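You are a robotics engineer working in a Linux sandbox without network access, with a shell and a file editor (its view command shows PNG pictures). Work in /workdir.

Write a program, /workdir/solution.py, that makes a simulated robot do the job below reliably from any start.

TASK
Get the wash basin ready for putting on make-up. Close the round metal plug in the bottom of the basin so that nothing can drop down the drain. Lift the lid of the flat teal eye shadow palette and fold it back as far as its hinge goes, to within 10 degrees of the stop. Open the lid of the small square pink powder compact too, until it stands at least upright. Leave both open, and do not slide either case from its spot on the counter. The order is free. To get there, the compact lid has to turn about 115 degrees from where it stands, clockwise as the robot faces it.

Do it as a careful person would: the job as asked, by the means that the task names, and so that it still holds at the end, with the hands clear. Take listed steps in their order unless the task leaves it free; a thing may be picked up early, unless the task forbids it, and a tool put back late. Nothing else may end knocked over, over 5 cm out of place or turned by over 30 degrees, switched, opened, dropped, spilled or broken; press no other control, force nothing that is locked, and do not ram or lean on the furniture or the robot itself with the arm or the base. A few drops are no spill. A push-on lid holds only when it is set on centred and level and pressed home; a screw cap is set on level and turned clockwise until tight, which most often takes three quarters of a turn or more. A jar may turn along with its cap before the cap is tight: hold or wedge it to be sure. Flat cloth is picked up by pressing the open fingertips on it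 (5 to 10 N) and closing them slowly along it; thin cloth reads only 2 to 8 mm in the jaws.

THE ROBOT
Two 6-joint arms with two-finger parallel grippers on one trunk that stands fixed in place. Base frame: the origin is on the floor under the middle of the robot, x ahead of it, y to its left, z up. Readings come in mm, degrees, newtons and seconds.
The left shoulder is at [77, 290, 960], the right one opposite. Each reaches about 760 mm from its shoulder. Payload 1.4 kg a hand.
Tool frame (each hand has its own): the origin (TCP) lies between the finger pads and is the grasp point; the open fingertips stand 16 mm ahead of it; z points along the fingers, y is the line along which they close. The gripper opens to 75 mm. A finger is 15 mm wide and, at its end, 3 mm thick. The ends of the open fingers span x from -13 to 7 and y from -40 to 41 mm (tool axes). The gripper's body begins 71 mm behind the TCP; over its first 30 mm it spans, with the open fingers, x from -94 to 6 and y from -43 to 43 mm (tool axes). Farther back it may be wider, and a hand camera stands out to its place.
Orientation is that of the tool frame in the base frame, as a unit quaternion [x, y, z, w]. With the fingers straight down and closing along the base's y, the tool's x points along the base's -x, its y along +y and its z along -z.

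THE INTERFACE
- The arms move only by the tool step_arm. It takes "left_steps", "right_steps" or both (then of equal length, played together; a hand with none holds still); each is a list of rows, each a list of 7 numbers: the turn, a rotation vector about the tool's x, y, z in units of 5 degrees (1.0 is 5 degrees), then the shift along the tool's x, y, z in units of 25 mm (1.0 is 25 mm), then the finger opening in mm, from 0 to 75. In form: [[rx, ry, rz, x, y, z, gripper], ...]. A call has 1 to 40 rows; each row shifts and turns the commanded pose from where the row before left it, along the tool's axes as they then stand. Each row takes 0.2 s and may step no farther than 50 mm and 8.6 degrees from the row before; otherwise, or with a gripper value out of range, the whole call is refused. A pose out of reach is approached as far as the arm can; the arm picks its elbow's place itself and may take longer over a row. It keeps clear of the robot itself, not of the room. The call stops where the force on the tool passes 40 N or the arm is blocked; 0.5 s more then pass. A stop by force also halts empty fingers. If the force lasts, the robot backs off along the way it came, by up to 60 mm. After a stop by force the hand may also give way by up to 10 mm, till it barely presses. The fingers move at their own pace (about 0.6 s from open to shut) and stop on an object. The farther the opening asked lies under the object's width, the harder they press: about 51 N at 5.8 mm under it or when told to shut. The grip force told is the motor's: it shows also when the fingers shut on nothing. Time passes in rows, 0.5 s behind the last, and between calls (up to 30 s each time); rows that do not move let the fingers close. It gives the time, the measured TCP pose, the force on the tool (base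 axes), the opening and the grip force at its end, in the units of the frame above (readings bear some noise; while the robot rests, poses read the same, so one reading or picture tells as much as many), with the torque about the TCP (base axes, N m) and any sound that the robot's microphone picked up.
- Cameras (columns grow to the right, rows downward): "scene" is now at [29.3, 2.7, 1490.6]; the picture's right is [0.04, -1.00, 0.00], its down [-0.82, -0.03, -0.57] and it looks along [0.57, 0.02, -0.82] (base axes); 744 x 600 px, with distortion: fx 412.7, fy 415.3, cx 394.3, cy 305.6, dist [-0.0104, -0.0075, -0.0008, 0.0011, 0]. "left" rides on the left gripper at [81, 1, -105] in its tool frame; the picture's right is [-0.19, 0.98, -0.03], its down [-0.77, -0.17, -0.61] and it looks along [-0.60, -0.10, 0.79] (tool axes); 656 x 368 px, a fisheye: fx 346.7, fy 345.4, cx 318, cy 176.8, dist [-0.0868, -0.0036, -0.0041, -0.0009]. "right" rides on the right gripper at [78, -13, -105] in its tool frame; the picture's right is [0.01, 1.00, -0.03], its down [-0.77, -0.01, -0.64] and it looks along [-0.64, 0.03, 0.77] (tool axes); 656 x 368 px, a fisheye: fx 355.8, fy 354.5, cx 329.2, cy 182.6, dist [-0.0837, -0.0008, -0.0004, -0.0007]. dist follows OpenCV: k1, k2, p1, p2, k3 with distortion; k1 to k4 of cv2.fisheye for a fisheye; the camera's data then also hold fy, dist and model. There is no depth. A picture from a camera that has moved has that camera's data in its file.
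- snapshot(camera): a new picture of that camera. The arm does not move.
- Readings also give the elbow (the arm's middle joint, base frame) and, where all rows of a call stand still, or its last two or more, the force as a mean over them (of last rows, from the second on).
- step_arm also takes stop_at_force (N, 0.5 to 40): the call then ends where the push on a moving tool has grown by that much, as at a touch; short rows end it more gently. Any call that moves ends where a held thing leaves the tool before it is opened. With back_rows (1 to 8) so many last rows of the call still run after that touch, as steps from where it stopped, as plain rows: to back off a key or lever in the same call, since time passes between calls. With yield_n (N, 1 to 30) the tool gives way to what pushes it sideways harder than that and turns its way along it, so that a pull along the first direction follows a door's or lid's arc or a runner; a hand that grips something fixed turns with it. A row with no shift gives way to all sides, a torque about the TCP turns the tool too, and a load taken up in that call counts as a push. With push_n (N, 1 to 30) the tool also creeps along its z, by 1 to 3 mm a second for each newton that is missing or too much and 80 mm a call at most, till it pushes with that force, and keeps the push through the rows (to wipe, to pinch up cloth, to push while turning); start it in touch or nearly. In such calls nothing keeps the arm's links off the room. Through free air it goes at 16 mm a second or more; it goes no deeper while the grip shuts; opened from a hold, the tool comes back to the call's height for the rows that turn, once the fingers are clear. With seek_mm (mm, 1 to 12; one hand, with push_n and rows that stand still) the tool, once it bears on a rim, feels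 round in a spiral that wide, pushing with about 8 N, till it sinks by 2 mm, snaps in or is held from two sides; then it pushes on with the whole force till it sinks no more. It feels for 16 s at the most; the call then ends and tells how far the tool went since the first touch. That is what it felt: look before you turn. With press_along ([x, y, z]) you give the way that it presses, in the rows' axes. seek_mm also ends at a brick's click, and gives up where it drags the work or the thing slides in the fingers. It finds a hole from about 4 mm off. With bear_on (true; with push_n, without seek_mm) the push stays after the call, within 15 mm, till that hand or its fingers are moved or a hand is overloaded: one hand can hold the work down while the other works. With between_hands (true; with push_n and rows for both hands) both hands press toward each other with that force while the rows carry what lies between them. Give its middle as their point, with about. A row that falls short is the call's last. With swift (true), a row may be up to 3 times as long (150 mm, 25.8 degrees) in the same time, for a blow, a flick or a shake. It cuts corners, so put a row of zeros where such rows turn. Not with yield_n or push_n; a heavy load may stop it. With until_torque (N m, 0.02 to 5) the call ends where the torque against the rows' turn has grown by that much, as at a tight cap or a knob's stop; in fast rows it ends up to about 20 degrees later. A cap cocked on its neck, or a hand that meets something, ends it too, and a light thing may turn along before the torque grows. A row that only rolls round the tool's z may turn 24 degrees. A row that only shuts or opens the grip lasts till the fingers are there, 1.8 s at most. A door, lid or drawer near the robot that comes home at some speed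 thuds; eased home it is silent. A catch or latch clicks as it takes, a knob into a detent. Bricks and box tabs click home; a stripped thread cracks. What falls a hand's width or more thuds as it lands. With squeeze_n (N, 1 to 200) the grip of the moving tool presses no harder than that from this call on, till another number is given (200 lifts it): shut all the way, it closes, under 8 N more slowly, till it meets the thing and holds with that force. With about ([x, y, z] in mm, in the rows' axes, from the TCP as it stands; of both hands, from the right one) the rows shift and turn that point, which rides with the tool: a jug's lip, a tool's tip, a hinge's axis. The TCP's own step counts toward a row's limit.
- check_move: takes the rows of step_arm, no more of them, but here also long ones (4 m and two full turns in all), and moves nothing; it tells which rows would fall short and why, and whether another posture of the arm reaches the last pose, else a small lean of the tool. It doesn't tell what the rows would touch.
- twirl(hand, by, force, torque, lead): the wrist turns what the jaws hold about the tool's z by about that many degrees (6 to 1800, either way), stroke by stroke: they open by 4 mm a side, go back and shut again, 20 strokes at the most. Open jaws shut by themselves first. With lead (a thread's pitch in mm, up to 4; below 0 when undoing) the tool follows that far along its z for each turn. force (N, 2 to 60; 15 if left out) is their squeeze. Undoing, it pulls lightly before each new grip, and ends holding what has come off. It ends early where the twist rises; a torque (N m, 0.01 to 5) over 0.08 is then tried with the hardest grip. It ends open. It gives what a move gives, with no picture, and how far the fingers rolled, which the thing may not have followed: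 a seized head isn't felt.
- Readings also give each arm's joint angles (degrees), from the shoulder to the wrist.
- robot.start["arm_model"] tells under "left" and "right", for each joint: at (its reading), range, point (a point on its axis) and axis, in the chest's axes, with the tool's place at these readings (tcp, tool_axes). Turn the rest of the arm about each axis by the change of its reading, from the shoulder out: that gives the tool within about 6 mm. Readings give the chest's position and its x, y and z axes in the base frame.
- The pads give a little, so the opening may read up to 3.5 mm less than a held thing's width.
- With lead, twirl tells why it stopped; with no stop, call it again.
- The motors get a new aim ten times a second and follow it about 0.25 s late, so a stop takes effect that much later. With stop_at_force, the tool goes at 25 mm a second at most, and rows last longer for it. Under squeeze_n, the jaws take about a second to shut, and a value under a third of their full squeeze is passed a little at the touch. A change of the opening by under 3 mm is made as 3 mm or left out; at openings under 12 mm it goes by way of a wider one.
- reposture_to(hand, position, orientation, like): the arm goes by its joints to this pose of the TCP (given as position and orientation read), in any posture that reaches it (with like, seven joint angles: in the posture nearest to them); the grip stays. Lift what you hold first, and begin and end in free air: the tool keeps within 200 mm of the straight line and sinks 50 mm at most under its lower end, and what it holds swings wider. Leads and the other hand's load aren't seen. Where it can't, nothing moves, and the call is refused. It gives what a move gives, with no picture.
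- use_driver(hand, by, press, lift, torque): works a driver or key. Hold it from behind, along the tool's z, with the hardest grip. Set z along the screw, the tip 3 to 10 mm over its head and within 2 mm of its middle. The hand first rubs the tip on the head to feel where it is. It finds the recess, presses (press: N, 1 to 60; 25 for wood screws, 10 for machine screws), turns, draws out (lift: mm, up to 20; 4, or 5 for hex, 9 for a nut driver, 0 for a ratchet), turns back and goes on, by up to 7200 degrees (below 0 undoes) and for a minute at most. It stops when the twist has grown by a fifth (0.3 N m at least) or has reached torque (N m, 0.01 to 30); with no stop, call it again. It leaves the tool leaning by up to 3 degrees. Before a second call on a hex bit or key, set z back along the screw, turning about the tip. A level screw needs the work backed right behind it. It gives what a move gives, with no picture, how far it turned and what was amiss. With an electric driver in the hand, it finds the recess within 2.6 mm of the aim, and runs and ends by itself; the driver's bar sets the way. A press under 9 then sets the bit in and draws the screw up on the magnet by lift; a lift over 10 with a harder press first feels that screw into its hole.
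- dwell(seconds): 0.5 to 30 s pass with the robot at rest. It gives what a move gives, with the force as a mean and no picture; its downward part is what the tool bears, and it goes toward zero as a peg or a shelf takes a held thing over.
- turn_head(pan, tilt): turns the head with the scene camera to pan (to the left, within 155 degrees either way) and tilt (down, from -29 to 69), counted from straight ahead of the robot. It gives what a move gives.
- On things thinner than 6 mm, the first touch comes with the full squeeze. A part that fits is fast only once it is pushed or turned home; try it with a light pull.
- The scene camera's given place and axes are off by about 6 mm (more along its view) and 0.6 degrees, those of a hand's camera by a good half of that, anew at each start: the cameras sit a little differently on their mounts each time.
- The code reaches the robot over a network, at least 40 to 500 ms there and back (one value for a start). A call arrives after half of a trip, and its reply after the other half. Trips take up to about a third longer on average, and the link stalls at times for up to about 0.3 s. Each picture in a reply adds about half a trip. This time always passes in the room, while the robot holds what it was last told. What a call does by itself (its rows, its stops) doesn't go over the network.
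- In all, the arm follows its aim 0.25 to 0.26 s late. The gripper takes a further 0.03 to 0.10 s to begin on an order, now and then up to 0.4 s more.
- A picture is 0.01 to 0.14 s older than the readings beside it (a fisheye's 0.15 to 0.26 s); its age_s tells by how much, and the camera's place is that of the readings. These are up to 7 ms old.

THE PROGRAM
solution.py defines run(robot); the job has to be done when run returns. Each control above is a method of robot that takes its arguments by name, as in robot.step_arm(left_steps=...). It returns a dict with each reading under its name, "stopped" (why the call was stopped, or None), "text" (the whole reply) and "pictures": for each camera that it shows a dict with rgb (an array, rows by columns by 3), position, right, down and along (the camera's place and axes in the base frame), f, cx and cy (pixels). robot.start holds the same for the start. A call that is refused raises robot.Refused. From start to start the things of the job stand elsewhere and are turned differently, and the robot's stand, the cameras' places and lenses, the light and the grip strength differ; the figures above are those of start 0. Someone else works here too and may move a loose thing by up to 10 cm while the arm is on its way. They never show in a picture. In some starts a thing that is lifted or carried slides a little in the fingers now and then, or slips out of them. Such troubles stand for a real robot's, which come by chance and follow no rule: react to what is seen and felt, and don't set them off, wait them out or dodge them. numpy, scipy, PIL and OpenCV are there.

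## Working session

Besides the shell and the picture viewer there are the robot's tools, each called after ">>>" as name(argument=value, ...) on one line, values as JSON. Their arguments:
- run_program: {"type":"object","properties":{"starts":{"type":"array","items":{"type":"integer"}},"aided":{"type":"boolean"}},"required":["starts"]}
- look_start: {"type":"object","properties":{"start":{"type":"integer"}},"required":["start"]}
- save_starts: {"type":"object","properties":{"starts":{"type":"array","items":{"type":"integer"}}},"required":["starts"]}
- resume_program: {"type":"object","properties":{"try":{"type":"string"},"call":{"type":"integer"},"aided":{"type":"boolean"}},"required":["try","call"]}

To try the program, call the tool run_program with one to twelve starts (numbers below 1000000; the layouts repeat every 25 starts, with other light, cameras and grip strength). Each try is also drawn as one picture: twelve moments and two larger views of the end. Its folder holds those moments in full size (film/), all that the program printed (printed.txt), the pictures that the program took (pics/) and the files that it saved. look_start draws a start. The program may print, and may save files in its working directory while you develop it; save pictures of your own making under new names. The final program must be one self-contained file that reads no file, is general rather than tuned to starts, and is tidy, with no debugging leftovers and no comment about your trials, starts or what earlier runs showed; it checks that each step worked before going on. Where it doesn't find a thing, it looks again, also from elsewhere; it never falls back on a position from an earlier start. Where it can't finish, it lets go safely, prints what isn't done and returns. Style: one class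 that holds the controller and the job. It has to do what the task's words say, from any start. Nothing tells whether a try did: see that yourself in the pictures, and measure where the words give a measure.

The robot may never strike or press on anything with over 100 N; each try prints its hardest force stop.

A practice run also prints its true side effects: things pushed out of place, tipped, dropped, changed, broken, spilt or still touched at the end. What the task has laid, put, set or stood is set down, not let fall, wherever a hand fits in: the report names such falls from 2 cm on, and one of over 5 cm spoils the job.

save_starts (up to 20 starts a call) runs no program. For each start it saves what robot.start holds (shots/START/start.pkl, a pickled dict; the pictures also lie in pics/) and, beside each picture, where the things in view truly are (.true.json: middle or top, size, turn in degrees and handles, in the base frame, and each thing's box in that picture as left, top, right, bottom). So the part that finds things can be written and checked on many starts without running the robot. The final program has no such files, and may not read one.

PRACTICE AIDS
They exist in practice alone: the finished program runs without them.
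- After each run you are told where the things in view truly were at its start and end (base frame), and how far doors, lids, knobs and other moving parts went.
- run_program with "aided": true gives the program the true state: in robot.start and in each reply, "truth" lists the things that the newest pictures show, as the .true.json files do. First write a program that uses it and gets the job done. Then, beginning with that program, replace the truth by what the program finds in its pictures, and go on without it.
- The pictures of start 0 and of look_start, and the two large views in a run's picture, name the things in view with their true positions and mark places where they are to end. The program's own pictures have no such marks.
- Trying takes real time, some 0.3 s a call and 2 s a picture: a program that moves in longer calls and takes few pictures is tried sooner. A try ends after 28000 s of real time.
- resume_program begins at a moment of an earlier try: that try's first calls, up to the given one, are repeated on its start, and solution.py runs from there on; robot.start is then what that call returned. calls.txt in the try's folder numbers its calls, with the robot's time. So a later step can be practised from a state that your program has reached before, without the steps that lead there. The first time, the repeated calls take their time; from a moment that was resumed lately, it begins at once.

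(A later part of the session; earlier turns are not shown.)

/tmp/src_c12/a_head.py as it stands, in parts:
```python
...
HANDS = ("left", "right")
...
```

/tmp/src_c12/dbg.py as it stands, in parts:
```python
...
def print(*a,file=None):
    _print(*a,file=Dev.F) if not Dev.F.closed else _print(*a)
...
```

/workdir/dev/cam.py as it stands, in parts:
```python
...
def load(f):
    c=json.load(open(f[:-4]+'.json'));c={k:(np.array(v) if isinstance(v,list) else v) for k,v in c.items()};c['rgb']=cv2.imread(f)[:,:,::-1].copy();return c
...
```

>>> run_program(starts=[30,41,42,46,49,50,51,52,54,56], aided=true)

```text
start 30: the program ran to its end; ended at 927 s after 555 calls; force stops 0; side effects: none; picture: runs/090_start30/film.png
truly, at the start (base frame, mm): basin stopper middle [613.0, -42.0, 701.0], slid to 14.0 (shut 0.0, open 14.0); compact lid middle [751.0, 192.0, 816.0], turned to -0.0 degrees (shut 0.0, open 115.0); compact lid middle [317.0, -75.0, 814.0], turned to -0.0 degrees (shut 0.0, open 115.0); powder compact middle [318.0, -75.0, 805.0], turned -54.0 degrees; soap pump middle [585.0, -295.0, 973.0], slid to -0.0 (shut 0.0, open 12.0); soap bottle middle [580.0, -300.0, 876.0], turned -169.0 degrees; bath soap box middle [588.0, -319.0, 1056.0], turned -133.0 degrees; small rubber duck middle [626.0, -263.0, 1059.0], turned -163.0 degrees; tip-out tray middle [492.0, 125.0, 666.0], turned to -0.0 degrees (shut 0.0, open 40.0); toothbrush middle [673.0, -258.0, 1131.0], turned -43.0 degrees
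truly, at the end (base frame, mm): basin stopper middle [613.0, -42.0, 687.0], slid to -0.0 (shut 0.0, open 14.0); compact lid middle [806.0, 166.0, 843.0], turned to 115.0 degrees (shut 0.0, open 115.0); compact lid middle [355.0, -47.0, 836.0], turned to 115.0 degrees (shut 0.0, open 115.0); bathroom light switch middle [640.0, 385.0, 1204.0], turned to 50.0 degrees (shut 0.0, open 50.0); fan switch middle [678.0, 349.0, 1194.0], turned to -0.0 degrees (shut 0.0, open 50.0); toothbrush middle [673.0, -258.0, 1131.0], turned -43.0 degrees; bath soap box middle [588.0, -319.0, 1056.0], turned -133.0 degrees; small rubber duck middle [626.0, -263.0, 1059.0], turned -163.0 degrees; right mirror door middle [549.0, -297.0, 1729.0], slid to 0.0 (shut 0.0, open 225.0)
truly, parts that move: basin stopper slides from 0 (shut) to 14 (open) mm: 14 at the start, -0 to 14 on the way, -0 at the end; compact lid turns from 0 (shut) to 115 (open) degrees: -0 at the start, -0 to -0 on the way, -0 at the end; compact lid turns from 0 (shut) to 115 (open) degrees: -0 at the start, -0 to -0 on the way, -0 at the end; soap pump slides from 0 (shut) to 12 (open) mm: -0 at the start, -0 to -0 on the way, -0 at the end; tip-out tray turns from 0 (shut) to 40 (open) degrees: -0 at the start, -0 to -0 on the way, -0 at the end; bathroom light switch turns from 0 (shut) to 50 (open) degrees: 50 at the start, 50 to 50 on the way, 50 at the end; fan switch turns from 0 (shut) to 50 (open) degrees: -0 at the start, -0 to -0 on the way, -0 at the end; right mirror door slides from 0 (shut) to 225 (open) mm: 0 at the start, 0 to 0 on the way, 0 at the end

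start 41: the program ran to its end; ended at 696 s after 422 calls; force stops 0; side effects: none; picture: runs/090_start41/film.png
truly, at the start (base frame, mm): basin stopper middle [576.0, -60.0, 710.0], slid to 14.0 (shut 0.0, open 14.0); compact lid middle [758.0, 151.0, 823.0], turned to -0.0 degrees (shut 0.0, open 115.0); compact lid middle [348.0, -150.0, 822.0], turned to -0.0 degrees (shut 0.0, open 115.0); powder compact middle [348.0, -149.0, 813.0], turned -12.0 degrees; soap pump middle [550.0, -286.0, 981.0], slid to -0.0 (shut 0.0, open 12.0); soap bottle middle [543.0, -287.0, 884.0], turned 152.0 degrees; bath soap box middle [540.0, -336.0, 1064.0], turned -135.0 degrees; small rubber duck middle [580.0, -281.0, 1067.0], turned -165.0 degrees; tip-out tray middle [461.0, 111.0, 674.0], turned to -0.0 degrees (shut 0.0, open 40.0); cold basin tap middle [625.0, -227.0, 856.0], turned to 0.0 degrees (shut 0.0, open 120.0); toothbrush middle [628.0, -278.0, 1139.0], turned -45.0 degrees; sprayer trigger middle [271.0, -473.0, 694.0], turned to -0.0 degrees (shut 0.0, open 9.0); hot basin tap middle [703.0, -149.0, 856.0], turned to 0.0 degrees (shut 0.0, open 120.0); bathroom light switch middle [619.0, 365.0, 1212.0], turned to 50.0 degrees (shut 0.0, open 50.0); fan switch middle [656.0, 328.0, 1202.0], turned to -0.0 degrees (shut 0.0, open 50.0)
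truly, at the end (base frame, mm): basin stopper middle [576.0, -60.0, 696.0], slid to 0.0 (shut 0.0, open 14.0); compact lid middle [731.0, 107.0, 850.0], turned to 115.0 degrees (shut 0.0, open 115.0); compact lid middle [353.0, -112.0, 842.0], turned to 115.0 degrees (shut 0.0, open 115.0); bathroom light switch middle [619.0, 365.0, 1212.0], turned to 50.0 degrees (shut 0.0, open 50.0); fan switch middle [656.0, 328.0, 1202.0], turned to -0.0 degrees (shut 0.0, open 50.0); toothbrush middle [628.0, -278.0, 1139.0], turned -45.0 degrees; bath soap box middle [540.0, -336.0, 1064.0], turned -135.0 degrees; small rubber duck middle [580.0, -281.0, 1067.0], turned -165.0 degrees; right mirror door middle [502.0, -313.0, 1737.0], slid to 0.0 (shut 0.0, open 225.0)
truly, parts that move: basin stopper slides from 0 (shut) to 14 (open) mm: 14 at the start, -0 to 14 on the way, 0 at the end; compact lid turns from 0 (shut) to 115 (open) degrees: -0 at the start, -0 to -0 on the way, -0 at the end; compact lid turns from 0 (shut) to 115 (open) degrees: -0 at the start, -0 to -0 on the way, -0 at the end; soap pump slides from 0 (shut) to 12 (open) mm: -0 at the start, -0 to -0 on the way, -0 at the end; tip-out tray turns from 0 (shut) to 40 (open) degrees: -0 at the start, -0 to -0 on the way, -0 at the end; cold basin tap turns from 0 (shut) to 120 (open) degrees: 0 at the start, 0 to 0 on the way, 0 at the end; sprayer trigger turns from 0 (shut) to 9 (open) degrees: -0 at the start, -0 to -0 on the way, -0 at the end; hot basin tap turns from 0 (shut) to 120 (open) degrees: 0 at the start, 0 to 0 on the way, 0 at the end

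start 42: the program ran to its end; ended at 782 s after 519 calls; force stops 0; side effects: none; picture: runs/090_start42/film.png
truly, at the start (base frame, mm): basin stopper middle [489.0, 391.0, 705.0], slid to 14.0 (shut 0.0, open 14.0); compact lid middle [364.0, 652.0, 817.0], turned to -0.0 degrees (shut 0.0, open 115.0); compact lid middle [334.0, 196.0, 818.0], turned to -0.0 degrees (shut 0.0, open 115.0); powder compact middle [335.0, 196.0, 808.0], turned -96.0 degrees; tip-out tray middle [285.0, 423.0, 669.0], turned to -0.0 degrees (shut 0.0, open 40.0); eye shadow palette middle [364.0, 652.0, 808.0], turned -118.0 degrees; fan switch middle [258.0, 714.0, 1198.0], turned to -0.0 degrees (shut 0.0, open 50.0); bathroom light switch middle [207.0, 712.0, 1207.0], turned to 50.0 degrees (shut 0.0, open 50.0); soap pump middle [639.0, 196.0, 977.0], slid to -0.0 (shut 0.0, open 12.0); soap bottle middle [637.0, 188.0, 879.0], turned -131.0 degrees; hot basin tap middle [641.0, 424.0, 851.0], turned to 0.0 degrees (shut 0.0, open 120.0); cold basin tap middle [644.0, 314.0, 851.0], turned to 0.0 degrees (shut 0.0, open 120.0); drain lift rod middle [660.0, 369.0, 874.0], slid to -0.0 (shut 0.0, open 20.0); bath soap box middle [667.0, 177.0, 1059.0], turned -88.0 degrees; small rubber duck middle [654.0, 244.0, 1063.0], turned -118.0 degrees; flush lever middle [505.0, -209.0, 689.0], turned to -0.0 degrees (shut 0.0, open 32.0)
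truly, at the end (base frame, mm): basin stopper middle [489.0, 391.0, 691.0], slid to 0.0 (shut 0.0, open 14.0); compact lid middle [416.0, 631.0, 845.0], turned to 115.0 degrees (shut 0.0, open 115.0); compact lid middle [379.0, 197.0, 840.0], turned to 114.9 degrees (shut 0.0, open 115.0); toothbrush middle [684.0, 281.0, 1134.0], turned 2.0 degrees; small rubber duck middle [654.0, 244.0, 1063.0], turned -118.0 degrees; bath soap box middle [667.0, 177.0, 1059.0], turned -88.0 degrees
truly, parts that move: basin stopper slides from 0 (shut) to 14 (open) mm: 14 at the start, -0 to 14 on the way, 0 at the end; compact lid turns from 0 (shut) to 115 (open) degrees: -0 at the start, -0 to -0 on the way, -0 at the end; compact lid turns from 0 (shut) to 115 (open) degrees: -0 at the start, -0 to -0 on the way, -0 at the end; tip-out tray turns from 0 (shut) to 40 (open) degrees: -0 at the start, -0 to -0 on the way, -0 at the end; fan switch turns from 0 (shut) to 50 (open) degrees: -0 at the start, -0 to -0 on the way, -0 at the end; bathroom light switch turns from 0 (shut) to 50 (open) degrees: 50 at the start, 50 to 50 on the way, 50 at the end; soap pump slides from 0 (shut) to 12 (open) mm: -0 at the start, -0 to -0 on the way, -0 at the end; hot basin tap turns from 0 (shut) to 120 (open) degrees: 0 at the start, 0 to 0 on the way, 0 at the end

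start 46: the program ran to its end; ended at 519 s after 317 calls; force stops 0; side effects: none; picture: runs/090_start46/film.png
truly, at the start (base frame, mm): basin stopper middle [555.0, 357.0, 699.0], slid to 14.0 (shut 0.0, open 14.0); compact lid middle [491.0, 619.0, 813.0], turned to -0.0 degrees (shut 0.0, open 115.0); compact lid middle [351.0, 160.0, 811.0], turned to -0.0 degrees (shut 0.0, open 115.0); powder compact middle [350.0, 160.0, 802.0], turned 10.0 degrees; tip-out tray middle [358.0, 416.0, 663.0], turned to -0.0 degrees (shut 0.0, open 40.0); eye shadow palette middle [491.0, 618.0, 804.0], turned 122.0 degrees; soap pump middle [660.0, 174.0, 971.0], slid to -0.0 (shut 0.0, open 12.0); fan switch middle [370.0, 707.0, 1192.0], turned to -0.0 degrees (shut 0.0, open 50.0); soap bottle middle [659.0, 166.0, 874.0], turned -125.0 degrees; bathroom light switch middle [318.0, 712.0, 1201.0], turned to 50.0 degrees (shut 0.0, open 50.0); hot basin tap middle [710.0, 369.0, 845.0], turned to 0.0 degrees (shut 0.0, open 120.0); cold basin tap middle [700.0, 260.0, 845.0], turned to 0.0 degrees (shut 0.0, open 120.0); drain lift rod middle [722.0, 313.0, 868.0], slid to -0.0 (shut 0.0, open 20.0); small rubber duck middle [700.0, 189.0, 1057.0], turned -126.0 degrees
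truly, at the end (base frame, mm): basin stopper middle [555.0, 357.0, 685.0], slid to 0.0 (shut 0.0, open 14.0); compact lid middle [441.0, 600.0, 840.0], turned to 115.0 degrees (shut 0.0, open 115.0); compact lid middle [341.0, 212.0, 832.0], turned to 115.0 degrees (shut 0.0, open 115.0)
truly, parts that move: basin stopper slides from 0 (shut) to 14 (open) mm: 14 at the start, -0 to 14 on the way, 0 at the end; compact lid turns from 0 (shut) to 115 (open) degrees: -0 at the start, -0 to -0 on the way, -0 at the end; compact lid turns from 0 (shut) to 115 (open) degrees: -0 at the start, -0 to -0 on the way, -0 at the end; tip-out tray turns from 0 (shut) to 40 (open) degrees: -0 at the start, -0 to -0 on the way, -0 at the end; soap pump slides from 0 (shut) to 12 (open) mm: -0 at the start, -0 to -0 on the way, -0 at the end; fan switch turns from 0 (shut) to 50 (open) degrees: -0 at the start, -0 to -0 on the way, -0 at the end; bathroom light switch turns from 0 (shut) to 50 (open) degrees: 50 at the start, 50 to 50 on the way, 50 at the end; hot basin tap turns from 0 (shut) to 120 (open) degrees: 0 at the start, 0 to 0 on the way, 0 at the end

start 49: the program ran to its end; ended at 863 s after 503 calls; force stops 0; side effects: none; picture: runs/090_start49/film.png
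truly, at the start (base frame, mm): basin stopper middle [623.0, -31.0, 706.0], slid to 14.0 (shut 0.0, open 14.0); compact lid middle [766.0, 190.0, 820.0], turned to -0.0 degrees (shut 0.0, open 115.0); compact lid middle [371.0, -82.0, 819.0], turned to -0.0 degrees (shut 0.0, open 115.0); powder compact middle [371.0, -82.0, 809.0], turned 7.0 degrees; soap pump middle [565.0, -241.0, 978.0], slid to -0.0 (shut 0.0, open 12.0); soap bottle middle [563.0, -248.0, 880.0], turned -134.0 degrees; tip-out tray middle [490.0, 127.0, 670.0], turned to -0.0 degrees (shut 0.0, open 40.0); bath soap box middle [617.0, -310.0, 1060.0], turned -129.0 degrees; small rubber duck middle [650.0, -251.0, 1064.0], turned -159.0 degrees
truly, at the end (base frame, mm): basin stopper middle [623.0, -31.0, 692.0], slid to -0.0 (shut 0.0, open 14.0); compact lid middle [723.0, 181.0, 848.0], turned to 115.0 degrees (shut 0.0, open 115.0); compact lid middle [360.0, -41.0, 841.0], turned to 115.0 degrees (shut 0.0, open 115.0); bathroom light switch middle [620.0, 396.0, 1208.0], turned to 50.0 degrees (shut 0.0, open 50.0); fan switch middle [661.0, 363.0, 1199.0], turned to -0.0 degrees (shut 0.0, open 50.0); toothbrush middle [697.0, -243.0, 1135.0], turned -39.0 degrees; bath soap box middle [617.0, -310.0, 1060.0], turned -129.0 degrees; small rubber duck middle [650.0, -251.0, 1064.0], turned -159.0 degrees; soap pump middle [565.0, -241.0, 978.0], slid to -0.0 (shut 0.0, open 12.0)
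truly, parts that move: basin stopper slides from 0 (shut) to 14 (open) mm: 14 at the start, -0 to 14 on the way, -0 at the end; compact lid turns from 0 (shut) to 115 (open) degrees: -0 at the start, -0 to -0 on the way, -0 at the end; compact lid turns from 0 (shut) to 115 (open) degrees: -0 at the start, -0 to -0 on the way, -0 at the end; soap pump slides from 0 (shut) to 12 (open) mm: -0 at the start, -0 to -0 on the way, -0 at the end; tip-out tray turns from 0 (shut) to 40 (open) degrees: -0 at the start, -0 to -0 on the way, -0 at the end; fan switch turns from 0 (shut) to 50 (open) degrees: -0 at the start, -0 to -0 on the way, -0 at the end; bathroom light switch turns from 0 (shut) to 50 (open) degrees: 50 at the start, 50 to 50 on the way, 50 at the end; cold basin tap turns from 0 (shut) to 120 (open) degrees: 0 at the start, 0 to 0 on the way, 0 at the end

start 50: the program ran to its end; ended at 487 s after 327 calls; force stops 0; side effects: none; picture: runs/090_start50/film.png
truly, at the start (base frame, mm): basin stopper middle [588.0, -122.0, 700.0], slid to 14.0 (shut 0.0, open 14.0); compact lid middle [731.0, 101.0, 814.0], turned to -0.0 degrees (shut 0.0, open 115.0); compact lid middle [321.0, -78.0, 814.0], turned to -0.0 degrees (shut 0.0, open 115.0); powder compact middle [321.0, -77.0, 803.0], turned 6.0 degrees; soap pump middle [504.0, -322.0, 972.0], slid to -0.0 (shut 0.0, open 12.0); bath soap box middle [526.0, -393.0, 1054.0], turned -141.0 degrees; sprayer trigger middle [245.0, -504.0, 684.0], turned to -0.0 degrees (shut 0.0, open 9.0); soap bottle middle [500.0, -328.0, 875.0], turned -155.0 degrees; bidet sprayer middle [275.0, -525.0, 664.0], turned 129.0 degrees; framed picture middle [112.0, -754.0, 919.0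], turned -141.0 degrees; flush lever middle [121.0, -500.0, 684.0], turned to -0.0 degrees (shut 0.0, open 32.0); small rubber duck middle [571.0, -343.0, 1058.0], turned -171.0 degrees; body lotion bottle middle [29.0, -707.0, 838.0], turned 167.0 degrees; tank lid middle [57.0, -699.0, 737.0], turned 129.0 degrees; tip-out tray middle [490.0, 59.0, 664.0], turned to -0.0 degrees (shut 0.0, open 40.0); toothbrush middle [619.0, -344.0, 1129.0], turned -51.0 degrees
truly, at the end (base frame, mm): basin stopper middle [588.0, -122.0, 686.0], slid to 0.0 (shut 0.0, open 14.0); compact lid middle [760.0, 53.0, 842.0], turned to 114.9 degrees (shut 0.0, open 115.0); compact lid middle [324.0, -24.0, 836.0], turned to 115.0 degrees (shut 0.0, open 115.0); toothbrush middle [619.0, -344.0, 1129.0], turned -51.0 degrees; bathroom light switch middle [672.0, 297.0, 1202.0], turned to 50.0 degrees (shut 0.0, open 50.0); small rubber duck middle [571.0, -343.0, 1058.0], turned -171.0 degrees; bath soap box middle [526.0, -393.0, 1054.0], turned -141.0 degrees; fan switch middle [705.0, 257.0, 1193.0], turned to -0.0 degrees (shut 0.0, open 50.0); right mirror door middle [490.0, -367.0, 1728.0], slid to 0.0 (shut 0.0, open 225.0); soap pump middle [504.0, -322.0, 972.0], slid to -0.0 (shut 0.0, open 12.0)
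truly, parts that move: basin stopper slides from 0 (shut) to 14 (open) mm: 14 at the start, 0 to 14 on the way, 0 at the end; compact lid turns from 0 (shut) to 115 (open) degrees: -0 at the start, -0 to -0 on the way, -0 at the end; compact lid turns from 0 (shut) to 115 (open) degrees: -0 at the start, -0 to -0 on the way, -0 at the end; soap pump slides from 0 (shut) to 12 (open) mm: -0 at the start, -0 to -0 on the way, -0 at the end; sprayer trigger turns from 0 (shut) to 9 (open) degrees: -0 at the start, -0 to -0 on the way, -0 at the end; flush lever turns from 0 (shut) to 32 (open) degrees: -0 at the start, -0 to -0 on the way, -0 at the end; tip-out tray turns from 0 (shut) to 40 (open) degrees: -0 at the start, -0 to -0 on the way, -0 at the end; bathroom light switch turns from 0 (shut) to 50 (open) degrees: 50 at the start, 50 to 50 on the way, 50 at the end

start 51: the program ran to its end; ended at 527 s after 299 calls; force stops 0; side effects: none; picture: runs/090_start51/film.png
truly, at the start (base frame, mm): basin stopper middle [518.0, 348.0, 702.0], slid to 14.0 (shut 0.0, open 14.0); compact lid middle [343.0, 608.0, 815.0], turned to -0.0 degrees (shut 0.0, open 115.0); compact lid middle [339.0, 135.0, 815.0], turned to -0.0 degrees (shut 0.0, open 115.0); flush lever middle [486.0, -252.0, 686.0], turned to -0.0 degrees (shut 0.0, open 32.0); body lotion pump middle [591.0, -422.0, 945.0], slid to -0.0 (shut 0.0, open 12.0); body lotion bottle middle [596.0, -417.0, 840.0], turned -105.0 degrees; tank lid middle [592.0, -434.0, 739.0], turned 177.0 degrees; powder compact middle [339.0, 135.0, 805.0], turned -154.0 degrees; sprayer trigger middle [573.0, -163.0, 686.0], turned to -0.0 degrees (shut 0.0, open 9.0); framed picture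 middle [670.0, -429.0, 921.0], turned -93.0 degrees; bidet sprayer middle [608.0, -155.0, 666.0], turned 177.0 degrees; tip-out tray middle [318.0, 396.0, 666.0], turned to -0.0 degrees (shut 0.0, open 40.0); eye shadow palette middle [343.0, 608.0, 805.0], turned 125.0 degrees; soap pump middle [608.0, 135.0, 974.0], slid to -0.0 (shut 0.0, open 12.0); bathroom light switch middle [263.0, 690.0, 1204.0], turned to 50.0 degrees (shut 0.0, open 50.0); fan switch middle [315.0, 688.0, 1195.0], turned to -0.0 degrees (shut 0.0, open 50.0)
truly, at the end (base frame, mm): basin stopper middle [518.0, 348.0, 688.0], slid to -0.0 (shut 0.0, open 14.0); compact lid middle [303.0, 579.0, 843.0], turned to 114.9 degrees (shut 0.0, open 115.0); compact lid middle [354.0, 94.0, 836.0], turned to 115.0 degrees (shut 0.0, open 115.0); toothbrush middle [704.0, 222.0, 1131.0], turned -3.0 degrees; small rubber duck middle [671.0, 187.0, 1060.0], turned -123.0 degrees; bath soap box middle [679.0, 120.0, 1056.0], turned -93.0 degrees
truly, parts that move: basin stopper slides from 0 (shut) to 14 (open) mm: 14 at the start, -0 to 14 on the way, -0 at the end; compact lid turns from 0 (shut) to 115 (open) degrees: -0 at the start, -0 to -0 on the way, -0 at the end; compact lid turns from 0 (shut) to 115 (open) degrees: -0 at the start, -0 to -0 on the way, -0 at the end; flush lever turns from 0 (shut) to 32 (open) degrees: -0 at the start, -0 to -0 on the way, -0 at the end; body lotion pump slides from 0 (shut) to 12 (open) mm: -0 at the start, -0 to -0 on the way, -0 at the end; sprayer trigger turns from 0 (shut) to 9 (open) degrees: -0 at the start, -0 to -0 on the way, -0 at the end; tip-out tray turns from 0 (shut) to 40 (open) degrees: -0 at the start, -0 to -0 on the way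, -0 at the end; soap pump slides from 0 (shut) to 12 (open) mm: -0 at the start, -0 to -0 on the way, -0 at the end

start 52: the program ran to its end; ended at 785 s after 433 calls; force stops 0; side effects: none; picture: runs/090_start52/film.png
truly, at the start (base frame, mm): basin stopper middle [694.0, 194.0, 711.0], slid to 14.0 (shut 0.0, open 14.0); compact lid middle [591.0, 437.0, 824.0], turned to -0.0 degrees (shut 0.0, open 115.0); compact lid middle [527.0, -69.0, 824.0], turned to -0.0 degrees (shut 0.0, open 115.0); powder compact middle [527.0, -69.0, 814.0], turned 74.0 degrees; bathroom light switch middle [392.0, 496.0, 1213.0], turned to 50.0 degrees (shut 0.0, open 50.0); fan switch middle [444.0, 501.0, 1204.0], turned to -0.0 degrees (shut 0.0, open 50.0); tip-out tray middle [489.0, 213.0, 675.0], turned to -0.0 degrees (shut 0.0, open 40.0); eye shadow palette middle [591.0, 436.0, 815.0], turned -127.0 degrees
truly, at the end (base frame, mm): basin stopper middle [694.0, 194.0, 697.0], slid to 0.0 (shut 0.0, open 14.0); compact lid middle [636.0, 404.0, 852.0], turned to 115.0 degrees (shut 0.0, open 115.0); compact lid middle [489.0, -56.0, 845.0], turned to 115.0 degrees (shut 0.0, open 115.0); bathroom light switch middle [392.0, 496.0, 1213.0], turned to 50.0 degrees (shut 0.0, open 50.0); fan switch middle [444.0, 501.0, 1204.0], turned to -0.0 degrees (shut 0.0, open 50.0)
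truly, parts that move: basin stopper slides from 0 (shut) to 14 (open) mm: 14 at the start, -0 to 14 on the way, 0 at the end; compact lid turns from 0 (shut) to 115 (open) degrees: -0 at the start, -0 to -0 on the way, -0 at the end; compact lid turns from 0 (shut) to 115 (open) degrees: -0 at the start, -0 to -0 on the way, -0 at the end; bathroom light switch turns from 0 (shut) to 50 (open) degrees: 50 at the start, 50 to 50 on the way, 50 at the end; fan switch turns from 0 (shut) to 50 (open) degrees: -0 at the start, -0 to -0 on the way, -0 at the end; tip-out tray turns from 0 (shut) to 40 (open) degrees: -0 at the start, -0 to -0 on the way, -0 at the end; hot basin tap turns from 0 (shut) to 120 (open) degrees: 0 at the start, 0 to 0 on the way, 0 at the end; cold basin tap turns from 0 (shut) to 120 (open) degrees: 0 at the start, 0 to 0 on the way, 0 at the end

start 54: the program ran to its end; ended at 4040 s after 2976 calls; force stops 0; side effects: palette tipped; palette on the floor; palette was pushed out of place; palette was dropped, not set down; picture: runs/090_start54/film.png
truly, at the start (base frame, mm): basin stopper middle [586.0, -1.0, 710.0], slid to 14.0 (shut 0.0, open 14.0); compact lid middle [631.0, 307.0, 824.0], turned to -0.0 degrees (shut 0.0, open 115.0); compact lid middle [320.0, -63.0, 822.0], turned to -0.0 degrees (shut 0.0, open 115.0); framed picture middle [230.0, -708.0, 930.0], turned -130.0 degrees; powder compact middle [320.0, -62.0, 813.0], turned -5.0 degrees; body lotion bottle middle [179.0, -653.0, 849.0], turned -142.0 degrees; sprayer trigger middle [316.0, -438.0, 695.0], turned to -0.0 degrees (shut 0.0, open 9.0); bidet sprayer middle [349.0, -453.0, 674.0], turned 140.0 degrees; flush lever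 middle [193.0, -456.0, 695.0], turned to -0.0 degrees (shut 0.0, open 32.0); bath soap box middle [573.0, -279.0, 1065.0], turned -130.0 degrees; soap pump middle [527.0, -197.0, 982.0], slid to -0.0 (shut 0.0, open 12.0); soap bottle middle [524.0, -204.0, 885.0], turned -150.0 degrees; tip-out tray middle [458.0, 160.0, 675.0], turned to -0.0 degrees (shut 0.0, open 40.0); tank lid middle [166.0, -664.0, 748.0], turned 140.0 degrees; small rubber duck middle [609.0, -221.0, 1068.0], turned -160.0 degrees; eye shadow palette middle [631.0, 307.0, 814.0], turned 149.0 degrees
truly, at the end (base frame, mm): basin stopper middle [586.0, -1.0, 696.0], slid to 0.0 (shut 0.0, open 14.0); compact lid middle [50.0, 823.0, 11.0], turned to -0.0 degrees (shut 0.0, open 115.0); compact lid middle [320.0, -24.0, 842.0], turned to 115.0 degrees (shut 0.0, open 115.0); bathroom light switch middle [594.0, 426.0, 1212.0], turned to 50.0 degrees (shut 0.0, open 50.0); toothbrush middle [656.0, -214.0, 1140.0], turned -40.0 degrees; fan switch middle [634.0, 392.0, 1203.0], turned to -0.0 degrees (shut 0.0, open 50.0); bath soap box middle [573.0, -279.0, 1065.0], turned -130.0 degrees; small rubber duck middle [609.0, -221.0, 1068.0], turned -160.0 degrees; right mirror door middle [533.0, -259.0, 1738.0], slid to 0.0 (shut 0.0, open 225.0); soap pump middle [527.0, -197.0, 982.0], slid to -0.0 (shut 0.0, open 12.0)
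truly, parts that move: basin stopper slides from 0 (shut) to 14 (open) mm: 14 at the start, -0 to 14 on the way, 0 at the end; compact lid turns from 0 (shut) to 115 (open) degrees: -0 at the start, -0 to -0 on the way, -0 at the end; compact lid turns from 0 (shut) to 115 (open) degrees: -0 at the start, -0 to -0 on the way, 0 at the end; sprayer trigger turns from 0 (shut) to 9 (open) degrees: -0 at the start, -0 to -0 on the way, -0 at the end; flush lever turns from 0 (shut) to 32 (open) degrees: -0 at the start, -0 to -0 on the way, -0 at the end; soap pump slides from 0 (shut) to 12 (open) mm: -0 at the start, -0 to -0 on the way, -0 at the end; tip-out tray turns from 0 (shut) to 40 (open) degrees: -0 at the start, -0 to -0 on the way, -0 at the end; bathroom light switch turns from 0 (shut) to 50 (open) degrees: 50 at the start, 50 to 50 on the way, 50 at the end

start 56: the program ran to its end; ended at 569 s after 314 calls; force stops 0; side effects: none; picture: runs/090_start56/film.png
truly, at the start (base frame, mm): basin stopper middle [532.0, 342.0, 703.0], slid to 14.0 (shut 0.0, open 14.0); compact lid middle [513.0, 607.0, 817.0], turned to -0.0 degrees (shut 0.0, open 115.0); compact lid middle [438.0, 104.0, 816.0], turned to -0.0 degrees (shut 0.0, open 115.0); powder compact middle [438.0, 104.0, 806.0], turned 75.0 degrees; tip-out tray middle [333.0, 392.0, 667.0], turned to -0.0 degrees (shut 0.0, open 40.0); soap pump middle [605.0, 150.0, 974.0], slid to -0.0 (shut 0.0, open 12.0); soap bottle middle [606.0, 143.0, 877.0], turned -113.0 degrees; bathroom light switch middle [280.0, 686.0, 1205.0], turned to 50.0 degrees (shut 0.0, open 50.0); fan switch middle [332.0, 683.0, 1195.0], turned to -0.0 degrees (shut 0.0, open 50.0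); eye shadow palette middle [513.0, 606.0, 807.0], turned 173.0 degrees; bath soap box middle [691.0, 113.0, 1057.0], turned -93.0 degrees; small rubber duck middle [684.0, 180.0, 1060.0], turned -123.0 degrees
truly, at the end (base frame, mm): basin stopper middle [532.0, 342.0, 689.0], slid to 0.0 (shut 0.0, open 14.0); compact lid middle [510.0, 554.0, 846.0], turned to 115.0 degrees (shut 0.0, open 115.0); compact lid middle [399.0, 112.0, 839.0], turned to 114.9 degrees (shut 0.0, open 115.0); toothbrush middle [717.0, 215.0, 1132.0], turned -3.0 degrees; small rubber duck middle [684.0, 180.0, 1060.0], turned -123.0 degrees
truly, parts that move: basin stopper slides from 0 (shut) to 14 (open) mm: 14 at the start, 0 to 14 on the way, 0 at the end; compact lid turns from 0 (shut) to 115 (open) degrees: -0 at the start, -0 to -0 on the way, -0 at the end; compact lid turns from 0 (shut) to 115 (open) degrees: -0 at the start, -0 to -0 on the way, -0 at the end; tip-out tray turns from 0 (shut) to 40 (open) degrees: -0 at the start, -0 to -0 on the way, -0 at the end; soap pump slides from 0 (shut) to 12 (open) mm: -0 at the start, -0 to -0 on the way, -0 at the end; bathroom light switch turns from 0 (shut) to 50 (open) degrees: 50 at the start, 50 to 50 on the way, 50 at the end; fan switch turns from 0 (shut) to 50 (open) degrees: -0 at the start, -0 to -0 on the way, -0 at the end; hot basin tap turns from 0 (shut) to 120 (open) degrees: 0 at the start, 0 to 0 on the way, 0 at the end
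```

```bash
cd /workdir; dev/tr 090 | grep -v '^ROOM\|^PRESS\|^DROP\|^SETTING\|^DOWN\|WAY' | cut -c1-125 | uniq -c | sed 's/^ *1 //' | sed '/090_start54/,/090_start56/{/^AT\|PLAN/d}' | head -150
```

```text
== runs/090_start30 555 927.4 s step_arm
SEEN compact lid 114 [2. 3.] -1.0 true 115 off [2. 2. 0.] yaw -1
AT [0. 0.] 0.0 true -0 off [0. 0. 0.] yaw 0
  PLAN 69 cost 64 [66. 20.] to [-11. -19.] 34.0
AT [0. 0.] 0.0 true -0 off [0. 0. 0.] yaw 0
  PLAN -59 cost 54 [53. 36.] to [13. -4.] -20.0
AT [18. -9.] -24.0 true -0 off [17. -8.  0.] yaw -25
  PLAN -34.0 cost 25 [-52. -35.] to [3. 9.] -58.0
AT [ 14. -10.] -68.0 true -0 off [ 15. -11.   0.] yaw -68
  PLAN -14.0 cost 21 [-37. -36.] to [10.  0.] -82.0
AT [ 6. 31.] -116.0 true -0 off [ 6. 32. -2.] yaw -116
  PLAN -14.0 cost 88 [-66.  19.] to [15. 31.] -130.0
AT [ 7. 31.] -116.0 true -0 off [ 7. 32. -2.] yaw -117
  PLAN -14.0 cost 94 [-53. -35.] to [13. 39.] -130.0
Trying again: opening the palette, as the palette is out of the fingers' reach.
AT [12. 39.] -125.0 true -0 off [13. 41. -2.] yaw -125
  PLAN 14 cost 71 [-66. -20.] to [14. 31.] -111.0
AT [22. 28.] -119.0 true -0 off [22. 29. -2.] yaw -119
  PLAN 14.0 cost 81 [-66. -19.] to [25. 20.] -105.0
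AT [31. 15.] -116.0 true -0 off [31. 15. -2.] yaw -115
  PLAN 14.0 cost 93 [-20.  35.] to [19.  2.] -102.0
SEEN palette lid 47 [ 7. -7.] 1.0 true 45 off [ -3. -18.   0.] yaw 1
SPREAD
SEEN palette lid 113 [ 11. -16.] 7.0 true 115 off [ -0. -27.  -1.] yaw 7
== runs/090_start41 422 696.2 s step_arm
SEEN compact lid 114 [-4. -4.] 0.0 true 115 off [-4. -4.  0.] yaw -1
AT [0. 0.] 0.0 true -0 off [0. 0. 0.] yaw 0
  PLAN 14 cost 25 [-65. -19.] to [ 3. -9.] 14.0
AT [19. -9.] 3.0 true -0 off [ 19. -10.  -1.] yaw 4
  PLAN 14.0 cost 65 [-36.  35.] to [ 11. -17.] 17.0
AT [  8. -20.] 14.0 true -0 off [  7. -21.   2.] yaw 14
  PLAN 14.0 cost 51 [-36.  35.] to [  2. -29.] 28.0
AT [  4. -30.] 23.0 true -0 off [  4. -31.   2.] yaw 24
  PLAN 14.0 cost 87 [ 20. -35.] to [  8. -22.] 30.0
303 TEXT left hand out of reach, approached as far as the arm can: row 11 (row 11: the arm is stretched; short by 5.0 mm and 
SEEN palette lid 117 [5. 4.] 9.0 true 115 off [ 5. -0. -1.] yaw 2
== runs/090_start42 519 781.5 s step_arm
SEEN compact lid 116 [-1.  5.] 1.0 true 115 off [-1.  4.  0.] yaw 2
302 TEXT stopped in row 13 (left hand): the held thing left the tool; the commanded pose is now the measured one
Trying again, as the palette has slipped from a hand.
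353 TEXT stopped in row 14 (left hand): the held thing left the tool; the commanded pose is now the measured one
Trying again, as the palette has slipped from a hand.
      2 Trying again, as the left hand has missed the palette.
SEEN palette lid 114 [7. 7.] -2.0 true 115 off [6. 6. 0.] yaw -2
== runs/090_start46 317 518.6 s step_arm
SEEN compact lid 114 [-2. 11.] 1.0 true 115 off [-2. 11.  0.] yaw -1
192 TEXT left hand out of reach, approached as far as the arm can: row 2 (row 2: joint 4 at its end (1 is at the shoulder); s
SEEN palette lid 117 [-3.  9.] -1.0 true 115 off [-4.  9.  0.] yaw 0
== runs/090_start49 503 863.2 s step_arm
SEEN compact lid 113 [-6. -4.] -2.0 true 115 off [-6. -4.  0.] yaw -1
AT [0. 0.] 0.0 true -0 off [0. 0. 0.] yaw 0
  PLAN 49 cost 52 [-64. -19.] to [ -3. -21.] 33.0
AT [0. 0.] 0.0 true -0 off [0. 0. 0.] yaw 0
  PLAN -84 cost 92 [ 64. -19.] to [-12.  13.] -28.0
Trying again: opening the palette, as the left camera has lost the palette.
AT [ 0. -0.] 0.0 true -0 off [ 0. -1.  0.] yaw 1
  PLAN 49 cost 53 [-64. -19.] to [ -3. -21.] 33.0
AT [ 0. -0.] 0.0 true -0 off [ 0. -1.  0.] yaw 1
  PLAN -84 cost 91 [ 64. -19.] to [-12.  13.] -28.0
Trying again: opening the palette, as the left camera has lost the palette.
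AT [-2. -1.] 7.0 true -0 off [-2. -1.  0.] yaw 7
  PLAN 44 cost 45 [-64. -19.] to [ -3. -20.] 36.0
AT [-2. -1.] 7.0 true -0 off [-2. -1.  0.] yaw 7
  PLAN -94 cost 91 [ 64. -19.] to [-17.  12.] -24.0
AT [ 13. -24.] 23.0 true -0 off [ 12. -22.   1.] yaw 24
  PLAN 19.0 cost 78 [-35.  34.] to [ -1. -32.] 42.0
AT [  2. -29.] 40.0 true -0 off [  1. -27.   1.] yaw 41
  PLAN 14.0 cost 40 [ 19. -34.] to [ 15. -15.] 54.0
Trying again, as a pose is out of reach.
SEEN palette lid 117 [4. 5.] -1.0 true 115 off [ 6.  5. -1.] yaw 1
== runs/090_start50 327 487.4 s step_arm
SEEN compact lid 113 [7. 8.] -1.0 true 115 off [6. 9. 0.] yaw -2
SEEN palette lid 115 [ 5. -1.] -3.0 true 115 off [ 6. -0.  0.] yaw -3
== runs/090_start51 299 526.5 s step_arm
SEEN compact lid 113 [-5. -3.] 2.0 true 115 off [-5. -2.  0.] yaw 1
SEEN palette lid 117 [7. 3.] -8.0 true 115 off [5. 2. 0.] yaw -1
== runs/090_start52 433 785.1 s step_arm
SEEN compact lid 114 [-17.  12.] 1.0 true 115 off [-16.  12.   0.] yaw -1
SEEN compact lid 113 [2. 1.] 1.0 true 115 off [3. 1. 0.] yaw 0
SEEN palette lid 116 [ 7. 12.] 0.0 true 115 off [ 8. 10.  0.] yaw -1
SEEN palette lid 115 [10.  4.] -8.0 true 115 off [10.  2.  1.] yaw -9
== runs/090_start54 2976 4039.5 s step_arm
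SEEN compact lid 111 [-3. -1.] -1.0 true 115 off [-5. -2.  0.] yaw -1
     14 Trying again, as the right fingers don't get round the palette.
Trying again: opening the palette, as the hands don't get the lid open.
     14 Trying again, as the right fingers don't get round the palette.
2921 TEXT left hand out of reach, approached as far as the arm can: row 1 (row 1: the arm can't take that pose from this post
2924 TEXT heard: thud, thud
Trying again: opening the palette, as the hands don't get the lid open.
Not done: opening the palette, as the palette is nowhere to be seen.
      2 Trying again: putting the shut palette straight, as the palette is nowhere to be seen.
Not done: putting the shut palette straight, as the palette is nowhere to be seen.
== runs/090_start56 314 568.5 s step_arm
SEEN compact lid 116 [ 4. -4.] -0.0 true 115 off [ 5. -5.  0.] yaw -1
SEEN palette lid 117 [1. 3.] 8.0 true 115 off [ 2. -2.  0.] yaw 1
```

```bash
cd /workdir && dev/tr 090_start54 all | sed -n '/MARK palette/,$p' | cut -c1-90 | sed -n '/TAKE palette left/,$p' | head -62; grep ' r sup' runs/090_start54/track.txt | awk '{print $(NF-1)}' | sort | uniq -c | sort -rn | head -5
```

```text
TAKE palette left [-22.   -0.1  16.2] [ 86.6   0.  -50. ] score 5.0
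157 l sup 0.64 k1.073 L0 [-120.4  -16.3   58. ] y [-6 56 10] 74.7 -0.0
159 l sup 0.95 k1.073 L0 [-89.5  -8.3  67.3] y [ 4 56 10] 74.7 -0.0
161 l sup 0.52 k1.073 L0 [-49.4 -10.3  52.4] y [ 0 56 11] 74.7 -0.0
164 l sup 0.49 k1.073 L0 [-22.9  -8.7  41.5] y [-1 56 11] 74.7 -0.0
168 l sup 0.83 k1.073 L0 [-25.2 -11.6  26. ] y [ 3 56 11] 74.7 -0.0
172 l sup 0.83 k1.073 L0 [-23.7  -1.9  24.4] y [ 1 56 11] 74.8 -0.0
176 l sup 0.79 k1.073 L0 [-22.3  -1.9  20.2] y [-2 57  7] 74.7 -0.0
180 l sup 0.84 k1.073 L0 [-20.4  -0.4  22. ] y [-1 57  4] 74.8 -0.0
184 l sup 0.85 k1.073 L0 [-22.2  -0.4  22.7] y [-3 57  3] 74.8 -0.0
188 l sup 0.85 k1.073 L0 [-22.    1.7  21.9] y [-1 57  1] 74.9 -0.0
192 l sup 0.83 k1.073 L0 [-22.6  -1.1  20.3] y [-2 57  2] 75.0 -0.0
194 l sup 0.49 k1.073 L0 [-23.3  -0.2  17. ] y [-2 57  2] 75.0 -0.0
197 l sup 0.52 k1.070 L0 [-18.8   0.7  17.5] y [-2 57  2] 74.1 -0.0
MARK up199 199 317.3
SETTING (0, 10, -1) 119 24
201 l sup 0.83 k1.070 L0 [-25.6  -1.3  14.4] y [-2 57  3] 74.1 -0.0
203 l sup 0.86 k1.070 L0 [-23.5  -0.4  14.8] y [-2 57  3] 74.1 -0.0
TAKE palette right [18.   0.   5.9] [55.9  0.  82.9] score 26.0
205 r sup 0.93 k1.070 L0 [ -4.2 -25.4 -59.5] y [ 7 56 -9] 74.5 -0.0
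207 r sup 0.95 k1.070 L0 [  8.2 -12.3 -51.3] y [  0  56 -11] 74.5 -0.0
209 r sup 0.98 k1.070 L0 [ 14.1  -5.6 -33. ] y [  0  56 -11] 74.5 -0.0
213 r sup 0.91 k1.070 L0 [ 15.8  -9.5 -19.5] y [  0  56 -10] 74.5 -0.0
217 r sup 0.81 k1.070 L0 [15.4 -7.1 -0.8] y [  0  56 -11] 74.5 -0.0
221 r sup 0.82 k1.070 L0 [17.  -1.8 -2.3] y [  0  56 -12] 74.5 -0.0
225 r sup 0.83 k1.070 L0 [16.9 -0.4 -3.2] y [ 0 57 -4] 74.6 -0.0
229 r sup 0.79 k1.070 L0 [17.  -0.5 -2.6] y [ 2 57 -4] 74.6 -0.0
233 r sup 0.87 k1.070 L0 [ 17.5  -7.  -13.9] y [  0  56 -13] 74.5 -0.0
237 r sup 0.89 k1.070 L0 [ 16.7  -8.6 -19.4] y [ -1  56 -12] 74.5 -0.0
241 r sup 0.78 k1.070 L0 [19.3 -7.9 -3.4] y [ 0 57 -9] 74.5 -0.0
245 r sup 0.81 k1.070 L0 [18.1 -2.  -2.2] y [  0  56 -13] 74.5 -0.0
249 r sup 0.82 k1.070 L0 [18.1 -0.4 -2.9] y [ 0 57 -4] 74.6 -0.0
253 r sup 0.79 k1.070 L0 [18.2 -0.4 -2.9] y [ 1 57 -4] 74.6 -0.0
257 r sup 0.87 k1.070 L0 [ 21.5  -5.  -12.1] y [ -1  55 -14] 74.5 -0.0
261 r sup 0.92 k1.070 L0 [ 18.8 -10.2 -20.6] y [ -2  56 -11] 74.5 -0.0
265 r sup 0.83 k1.070 L0 [20.5 -6.3 -1.8] y [  0  56 -12] 74.5 -0.0
269 r sup 0.81 k1.070 L0 [19.4 -1.6 -2.7] y [ -1  56 -11] 74.5 -0.0
273 r sup 0.82 k1.070 L0 [19.1 -0.2 -3.5] y [ 0 57 -3] 74.6 -0.0
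277 r sup 0.78 k1.070 L0 [19.7 -0.4 -2.5] y [ 1 57 -4] 74.6 -0.0
281 r sup 0.81 k1.070 L0 [ 23.   -3.2 -10.9] y [  0  56 -12] 74.5 -0.0
283 r sup 0.82 k1.070 L0 [ 20.4  -7.8 -19.9] y [  0  56 -11] 74.5 -0.0
287 r sup 0.69 k1.070 L0 [ 18.6 -10.3  -2.3] y [ -1  56 -12] 74.5 -0.0
291 r sup 0.78 k1.070 L0 [18.3 -1.8 -1.6] y [  1  56 -12] 74.5 -0.0
295 r sup 0.78 k1.070 L0 [19.2 -0.3 -3.2] y [ 1 57 -4] 74.6 -0.0
Trying again, as the right fingers don't get round the palette.
298 l sup 0.81 k1.070 L0 [-22.4  -0.4  16.7] y [-2 57  2] 74.0 -0.0
301 l sup 0.86 k1.070 L0 [-22.1  -0.   17.7] y [-2 57  2] 74.0 -0.0
TAKE palette right [18.   0.   5.9] [55.9  0.  82.9] score 38.0
303 r sup 0.97 k1.070 L0 [ -4.  -22.4 -65.1] y [  6  56 -11] 74.5 -0.0
305 r sup 0.98 k1.070 L0 [  2.8 -11.4 -50.5] y [  0  56 -11] 74.5 -0.0
307 r sup 0.99 k1.070 L0 [ 13.8  -9.3 -33.6] y [  0  56 -10] 74.5 -0.0
311 r sup 0.93 k1.070 L0 [ 15.5  -9.1 -21. ] y [  0  56 -11] 74.5 -0.0
315 r sup 0.84 k1.070 L0 [18.6 -6.4 -2.5] y [  0  56 -12] 74.5 -0.0
319 r sup 0.80 k1.070 L0 [16.8 -1.7 -2.2] y [  0  56 -11] 74.6 -0.0
323 r sup 0.82 k1.070 L0 [17.2 -0.6 -2.6] y [ 1 57 -5] 74.6 -0.0
327 r sup 0.83 k1.070 L0 [17.6 -0.7 -2.3] y [ 1 57 -5] 74.6 -0.0
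331 r sup 0.92 k1.070 L0 [ 17.2  -6.7 -14. ] y [  0  56 -12] 74.5 -0.0
335 r sup 0.93 k1.070 L0 [ 17.4 -10.  -21.1] y [  0  56 -10] 74.5 -0.0
339 r sup 0.82 k1.070 L0 [19.3 -5.7 -1.6] y [  0  56 -11] 74.5 -0.0
343 r sup 0.80 k1.070 L0 [17.4 -1.9 -0.6] y [  0  56 -13] 74.5 -0.0
347 r sup 0.82 k1.070 L0 [17.5 -0.6 -2.6] y [ 1 57 -5] 74.6 -0.0
351 r sup 0.83 k1.070 L0 [17.8 -0.4 -2.8] y [ 1 57 -4] 74.6 -0.0
    481 74.5
    181 74.6
     36 74.7
      6 75.0
      3 51.5
```

```bash
cd /workdir && cat > dev/w13.py <<'P'
exec(open('/workdir/dev/vw.py').read())
for d in sum((dirs(a) for a in sys.argv[1:]),[]):
    L=pickle.load(open(d+'/log.pkl','rb'))['log']
    for h in HANDS:
        g=[e['g'] for e in L if e['h']==h][:330];o=['%.1f'%g[0]]
        for i in range(1,len(g)-1):
            if g[i]>74.3 and g[i-1]<=74.3: o.append('%d>%.1f'%(min(g[max(0,i-2):i]),g[i+1]-70))
        print(d[-7:],h[0],*o[:16])
P
python dev/w13.py 090 083_start73 078_start4
```

```text
start30 l 75.0 59>5.0 58>4.9 40>5.0 0>-70.0 0>-70.0 0>-70.0 0>-70.0 0>5.0 0>-70.0 0>-70.0 0>5.0 71>5.0 70>5.0 40>-70.0
start30 r 75.0 0>5.0 56>5.0 71>5.0
start41 l 74.9 58>4.5 56>4.9 39>4.9 0>-70.0 0>-70.0 0>-70.0 0>4.5 70>4.9 69>4.9 40>4.9
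start41 r 74.9 0>4.5 53>4.9 70>4.9
start42 l 75.0 0>4.8 58>5.0 72>5.0 72>5.0 70>4.8 70>4.8 70>5.0 69>5.0
start42 r 75.0 60>4.8 60>4.8 40>5.0 69>5.0
start46 l 74.9 0>4.9 58>4.9 55>4.5 39>4.9 69>4.9 68>4.9
start46 r 74.9 53>4.5 68>4.9
start49 l 74.9 63>4.9 60>4.5 40>4.9 0>4.9 0>4.5 0>-70.0 0>-70.0 0>4.5 67>4.9 67>4.9 39>4.9
start49 r 74.9 0>4.9 57>4.9 67>4.9
start50 l 75.0 63>5.0 61>5.0 39>4.5 69>5.0
start50 r 75.0 0>4.9 58>5.0 68>5.0 68>5.0
start51 l 75.0 0>4.6 54>4.8 72>5.0 71>5.0
start51 r 75.0 60>5.0 57>4.6 40>5.0 71>5.0
start52 l 75.0 0>5.0 55>5.0 65>5.0 65>5.0 39>-30.2
start52 r 75.0 58>4.8 58>5.0 40>-30.0 40>5.0 65>5.0
start54 l 75.0 0>5.0 56>4.6 54>5.0 39>4.7 74>5.0 74>5.0
start54 r 75.0 51>4.5
start56 l 75.1 0>5.1 61>5.1 61>5.1 39>4.5 69>5.1 68>5.1
start56 r 75.1 58>5.1 69>5.1
start73 l 75.0 0>4.8 55>5.0 0>-70.0 0>5.0 0>4.5
start73 r 75.0 58>5.0 58>5.0 40>-70.0 49>4.5
_start4 l 75.0 0>5.0 56>5.0 54>5.0 39>4.8 0>5.0 74>5.0 74>5.0
_start4 r 75.0 51>4.8 74>5.0
```

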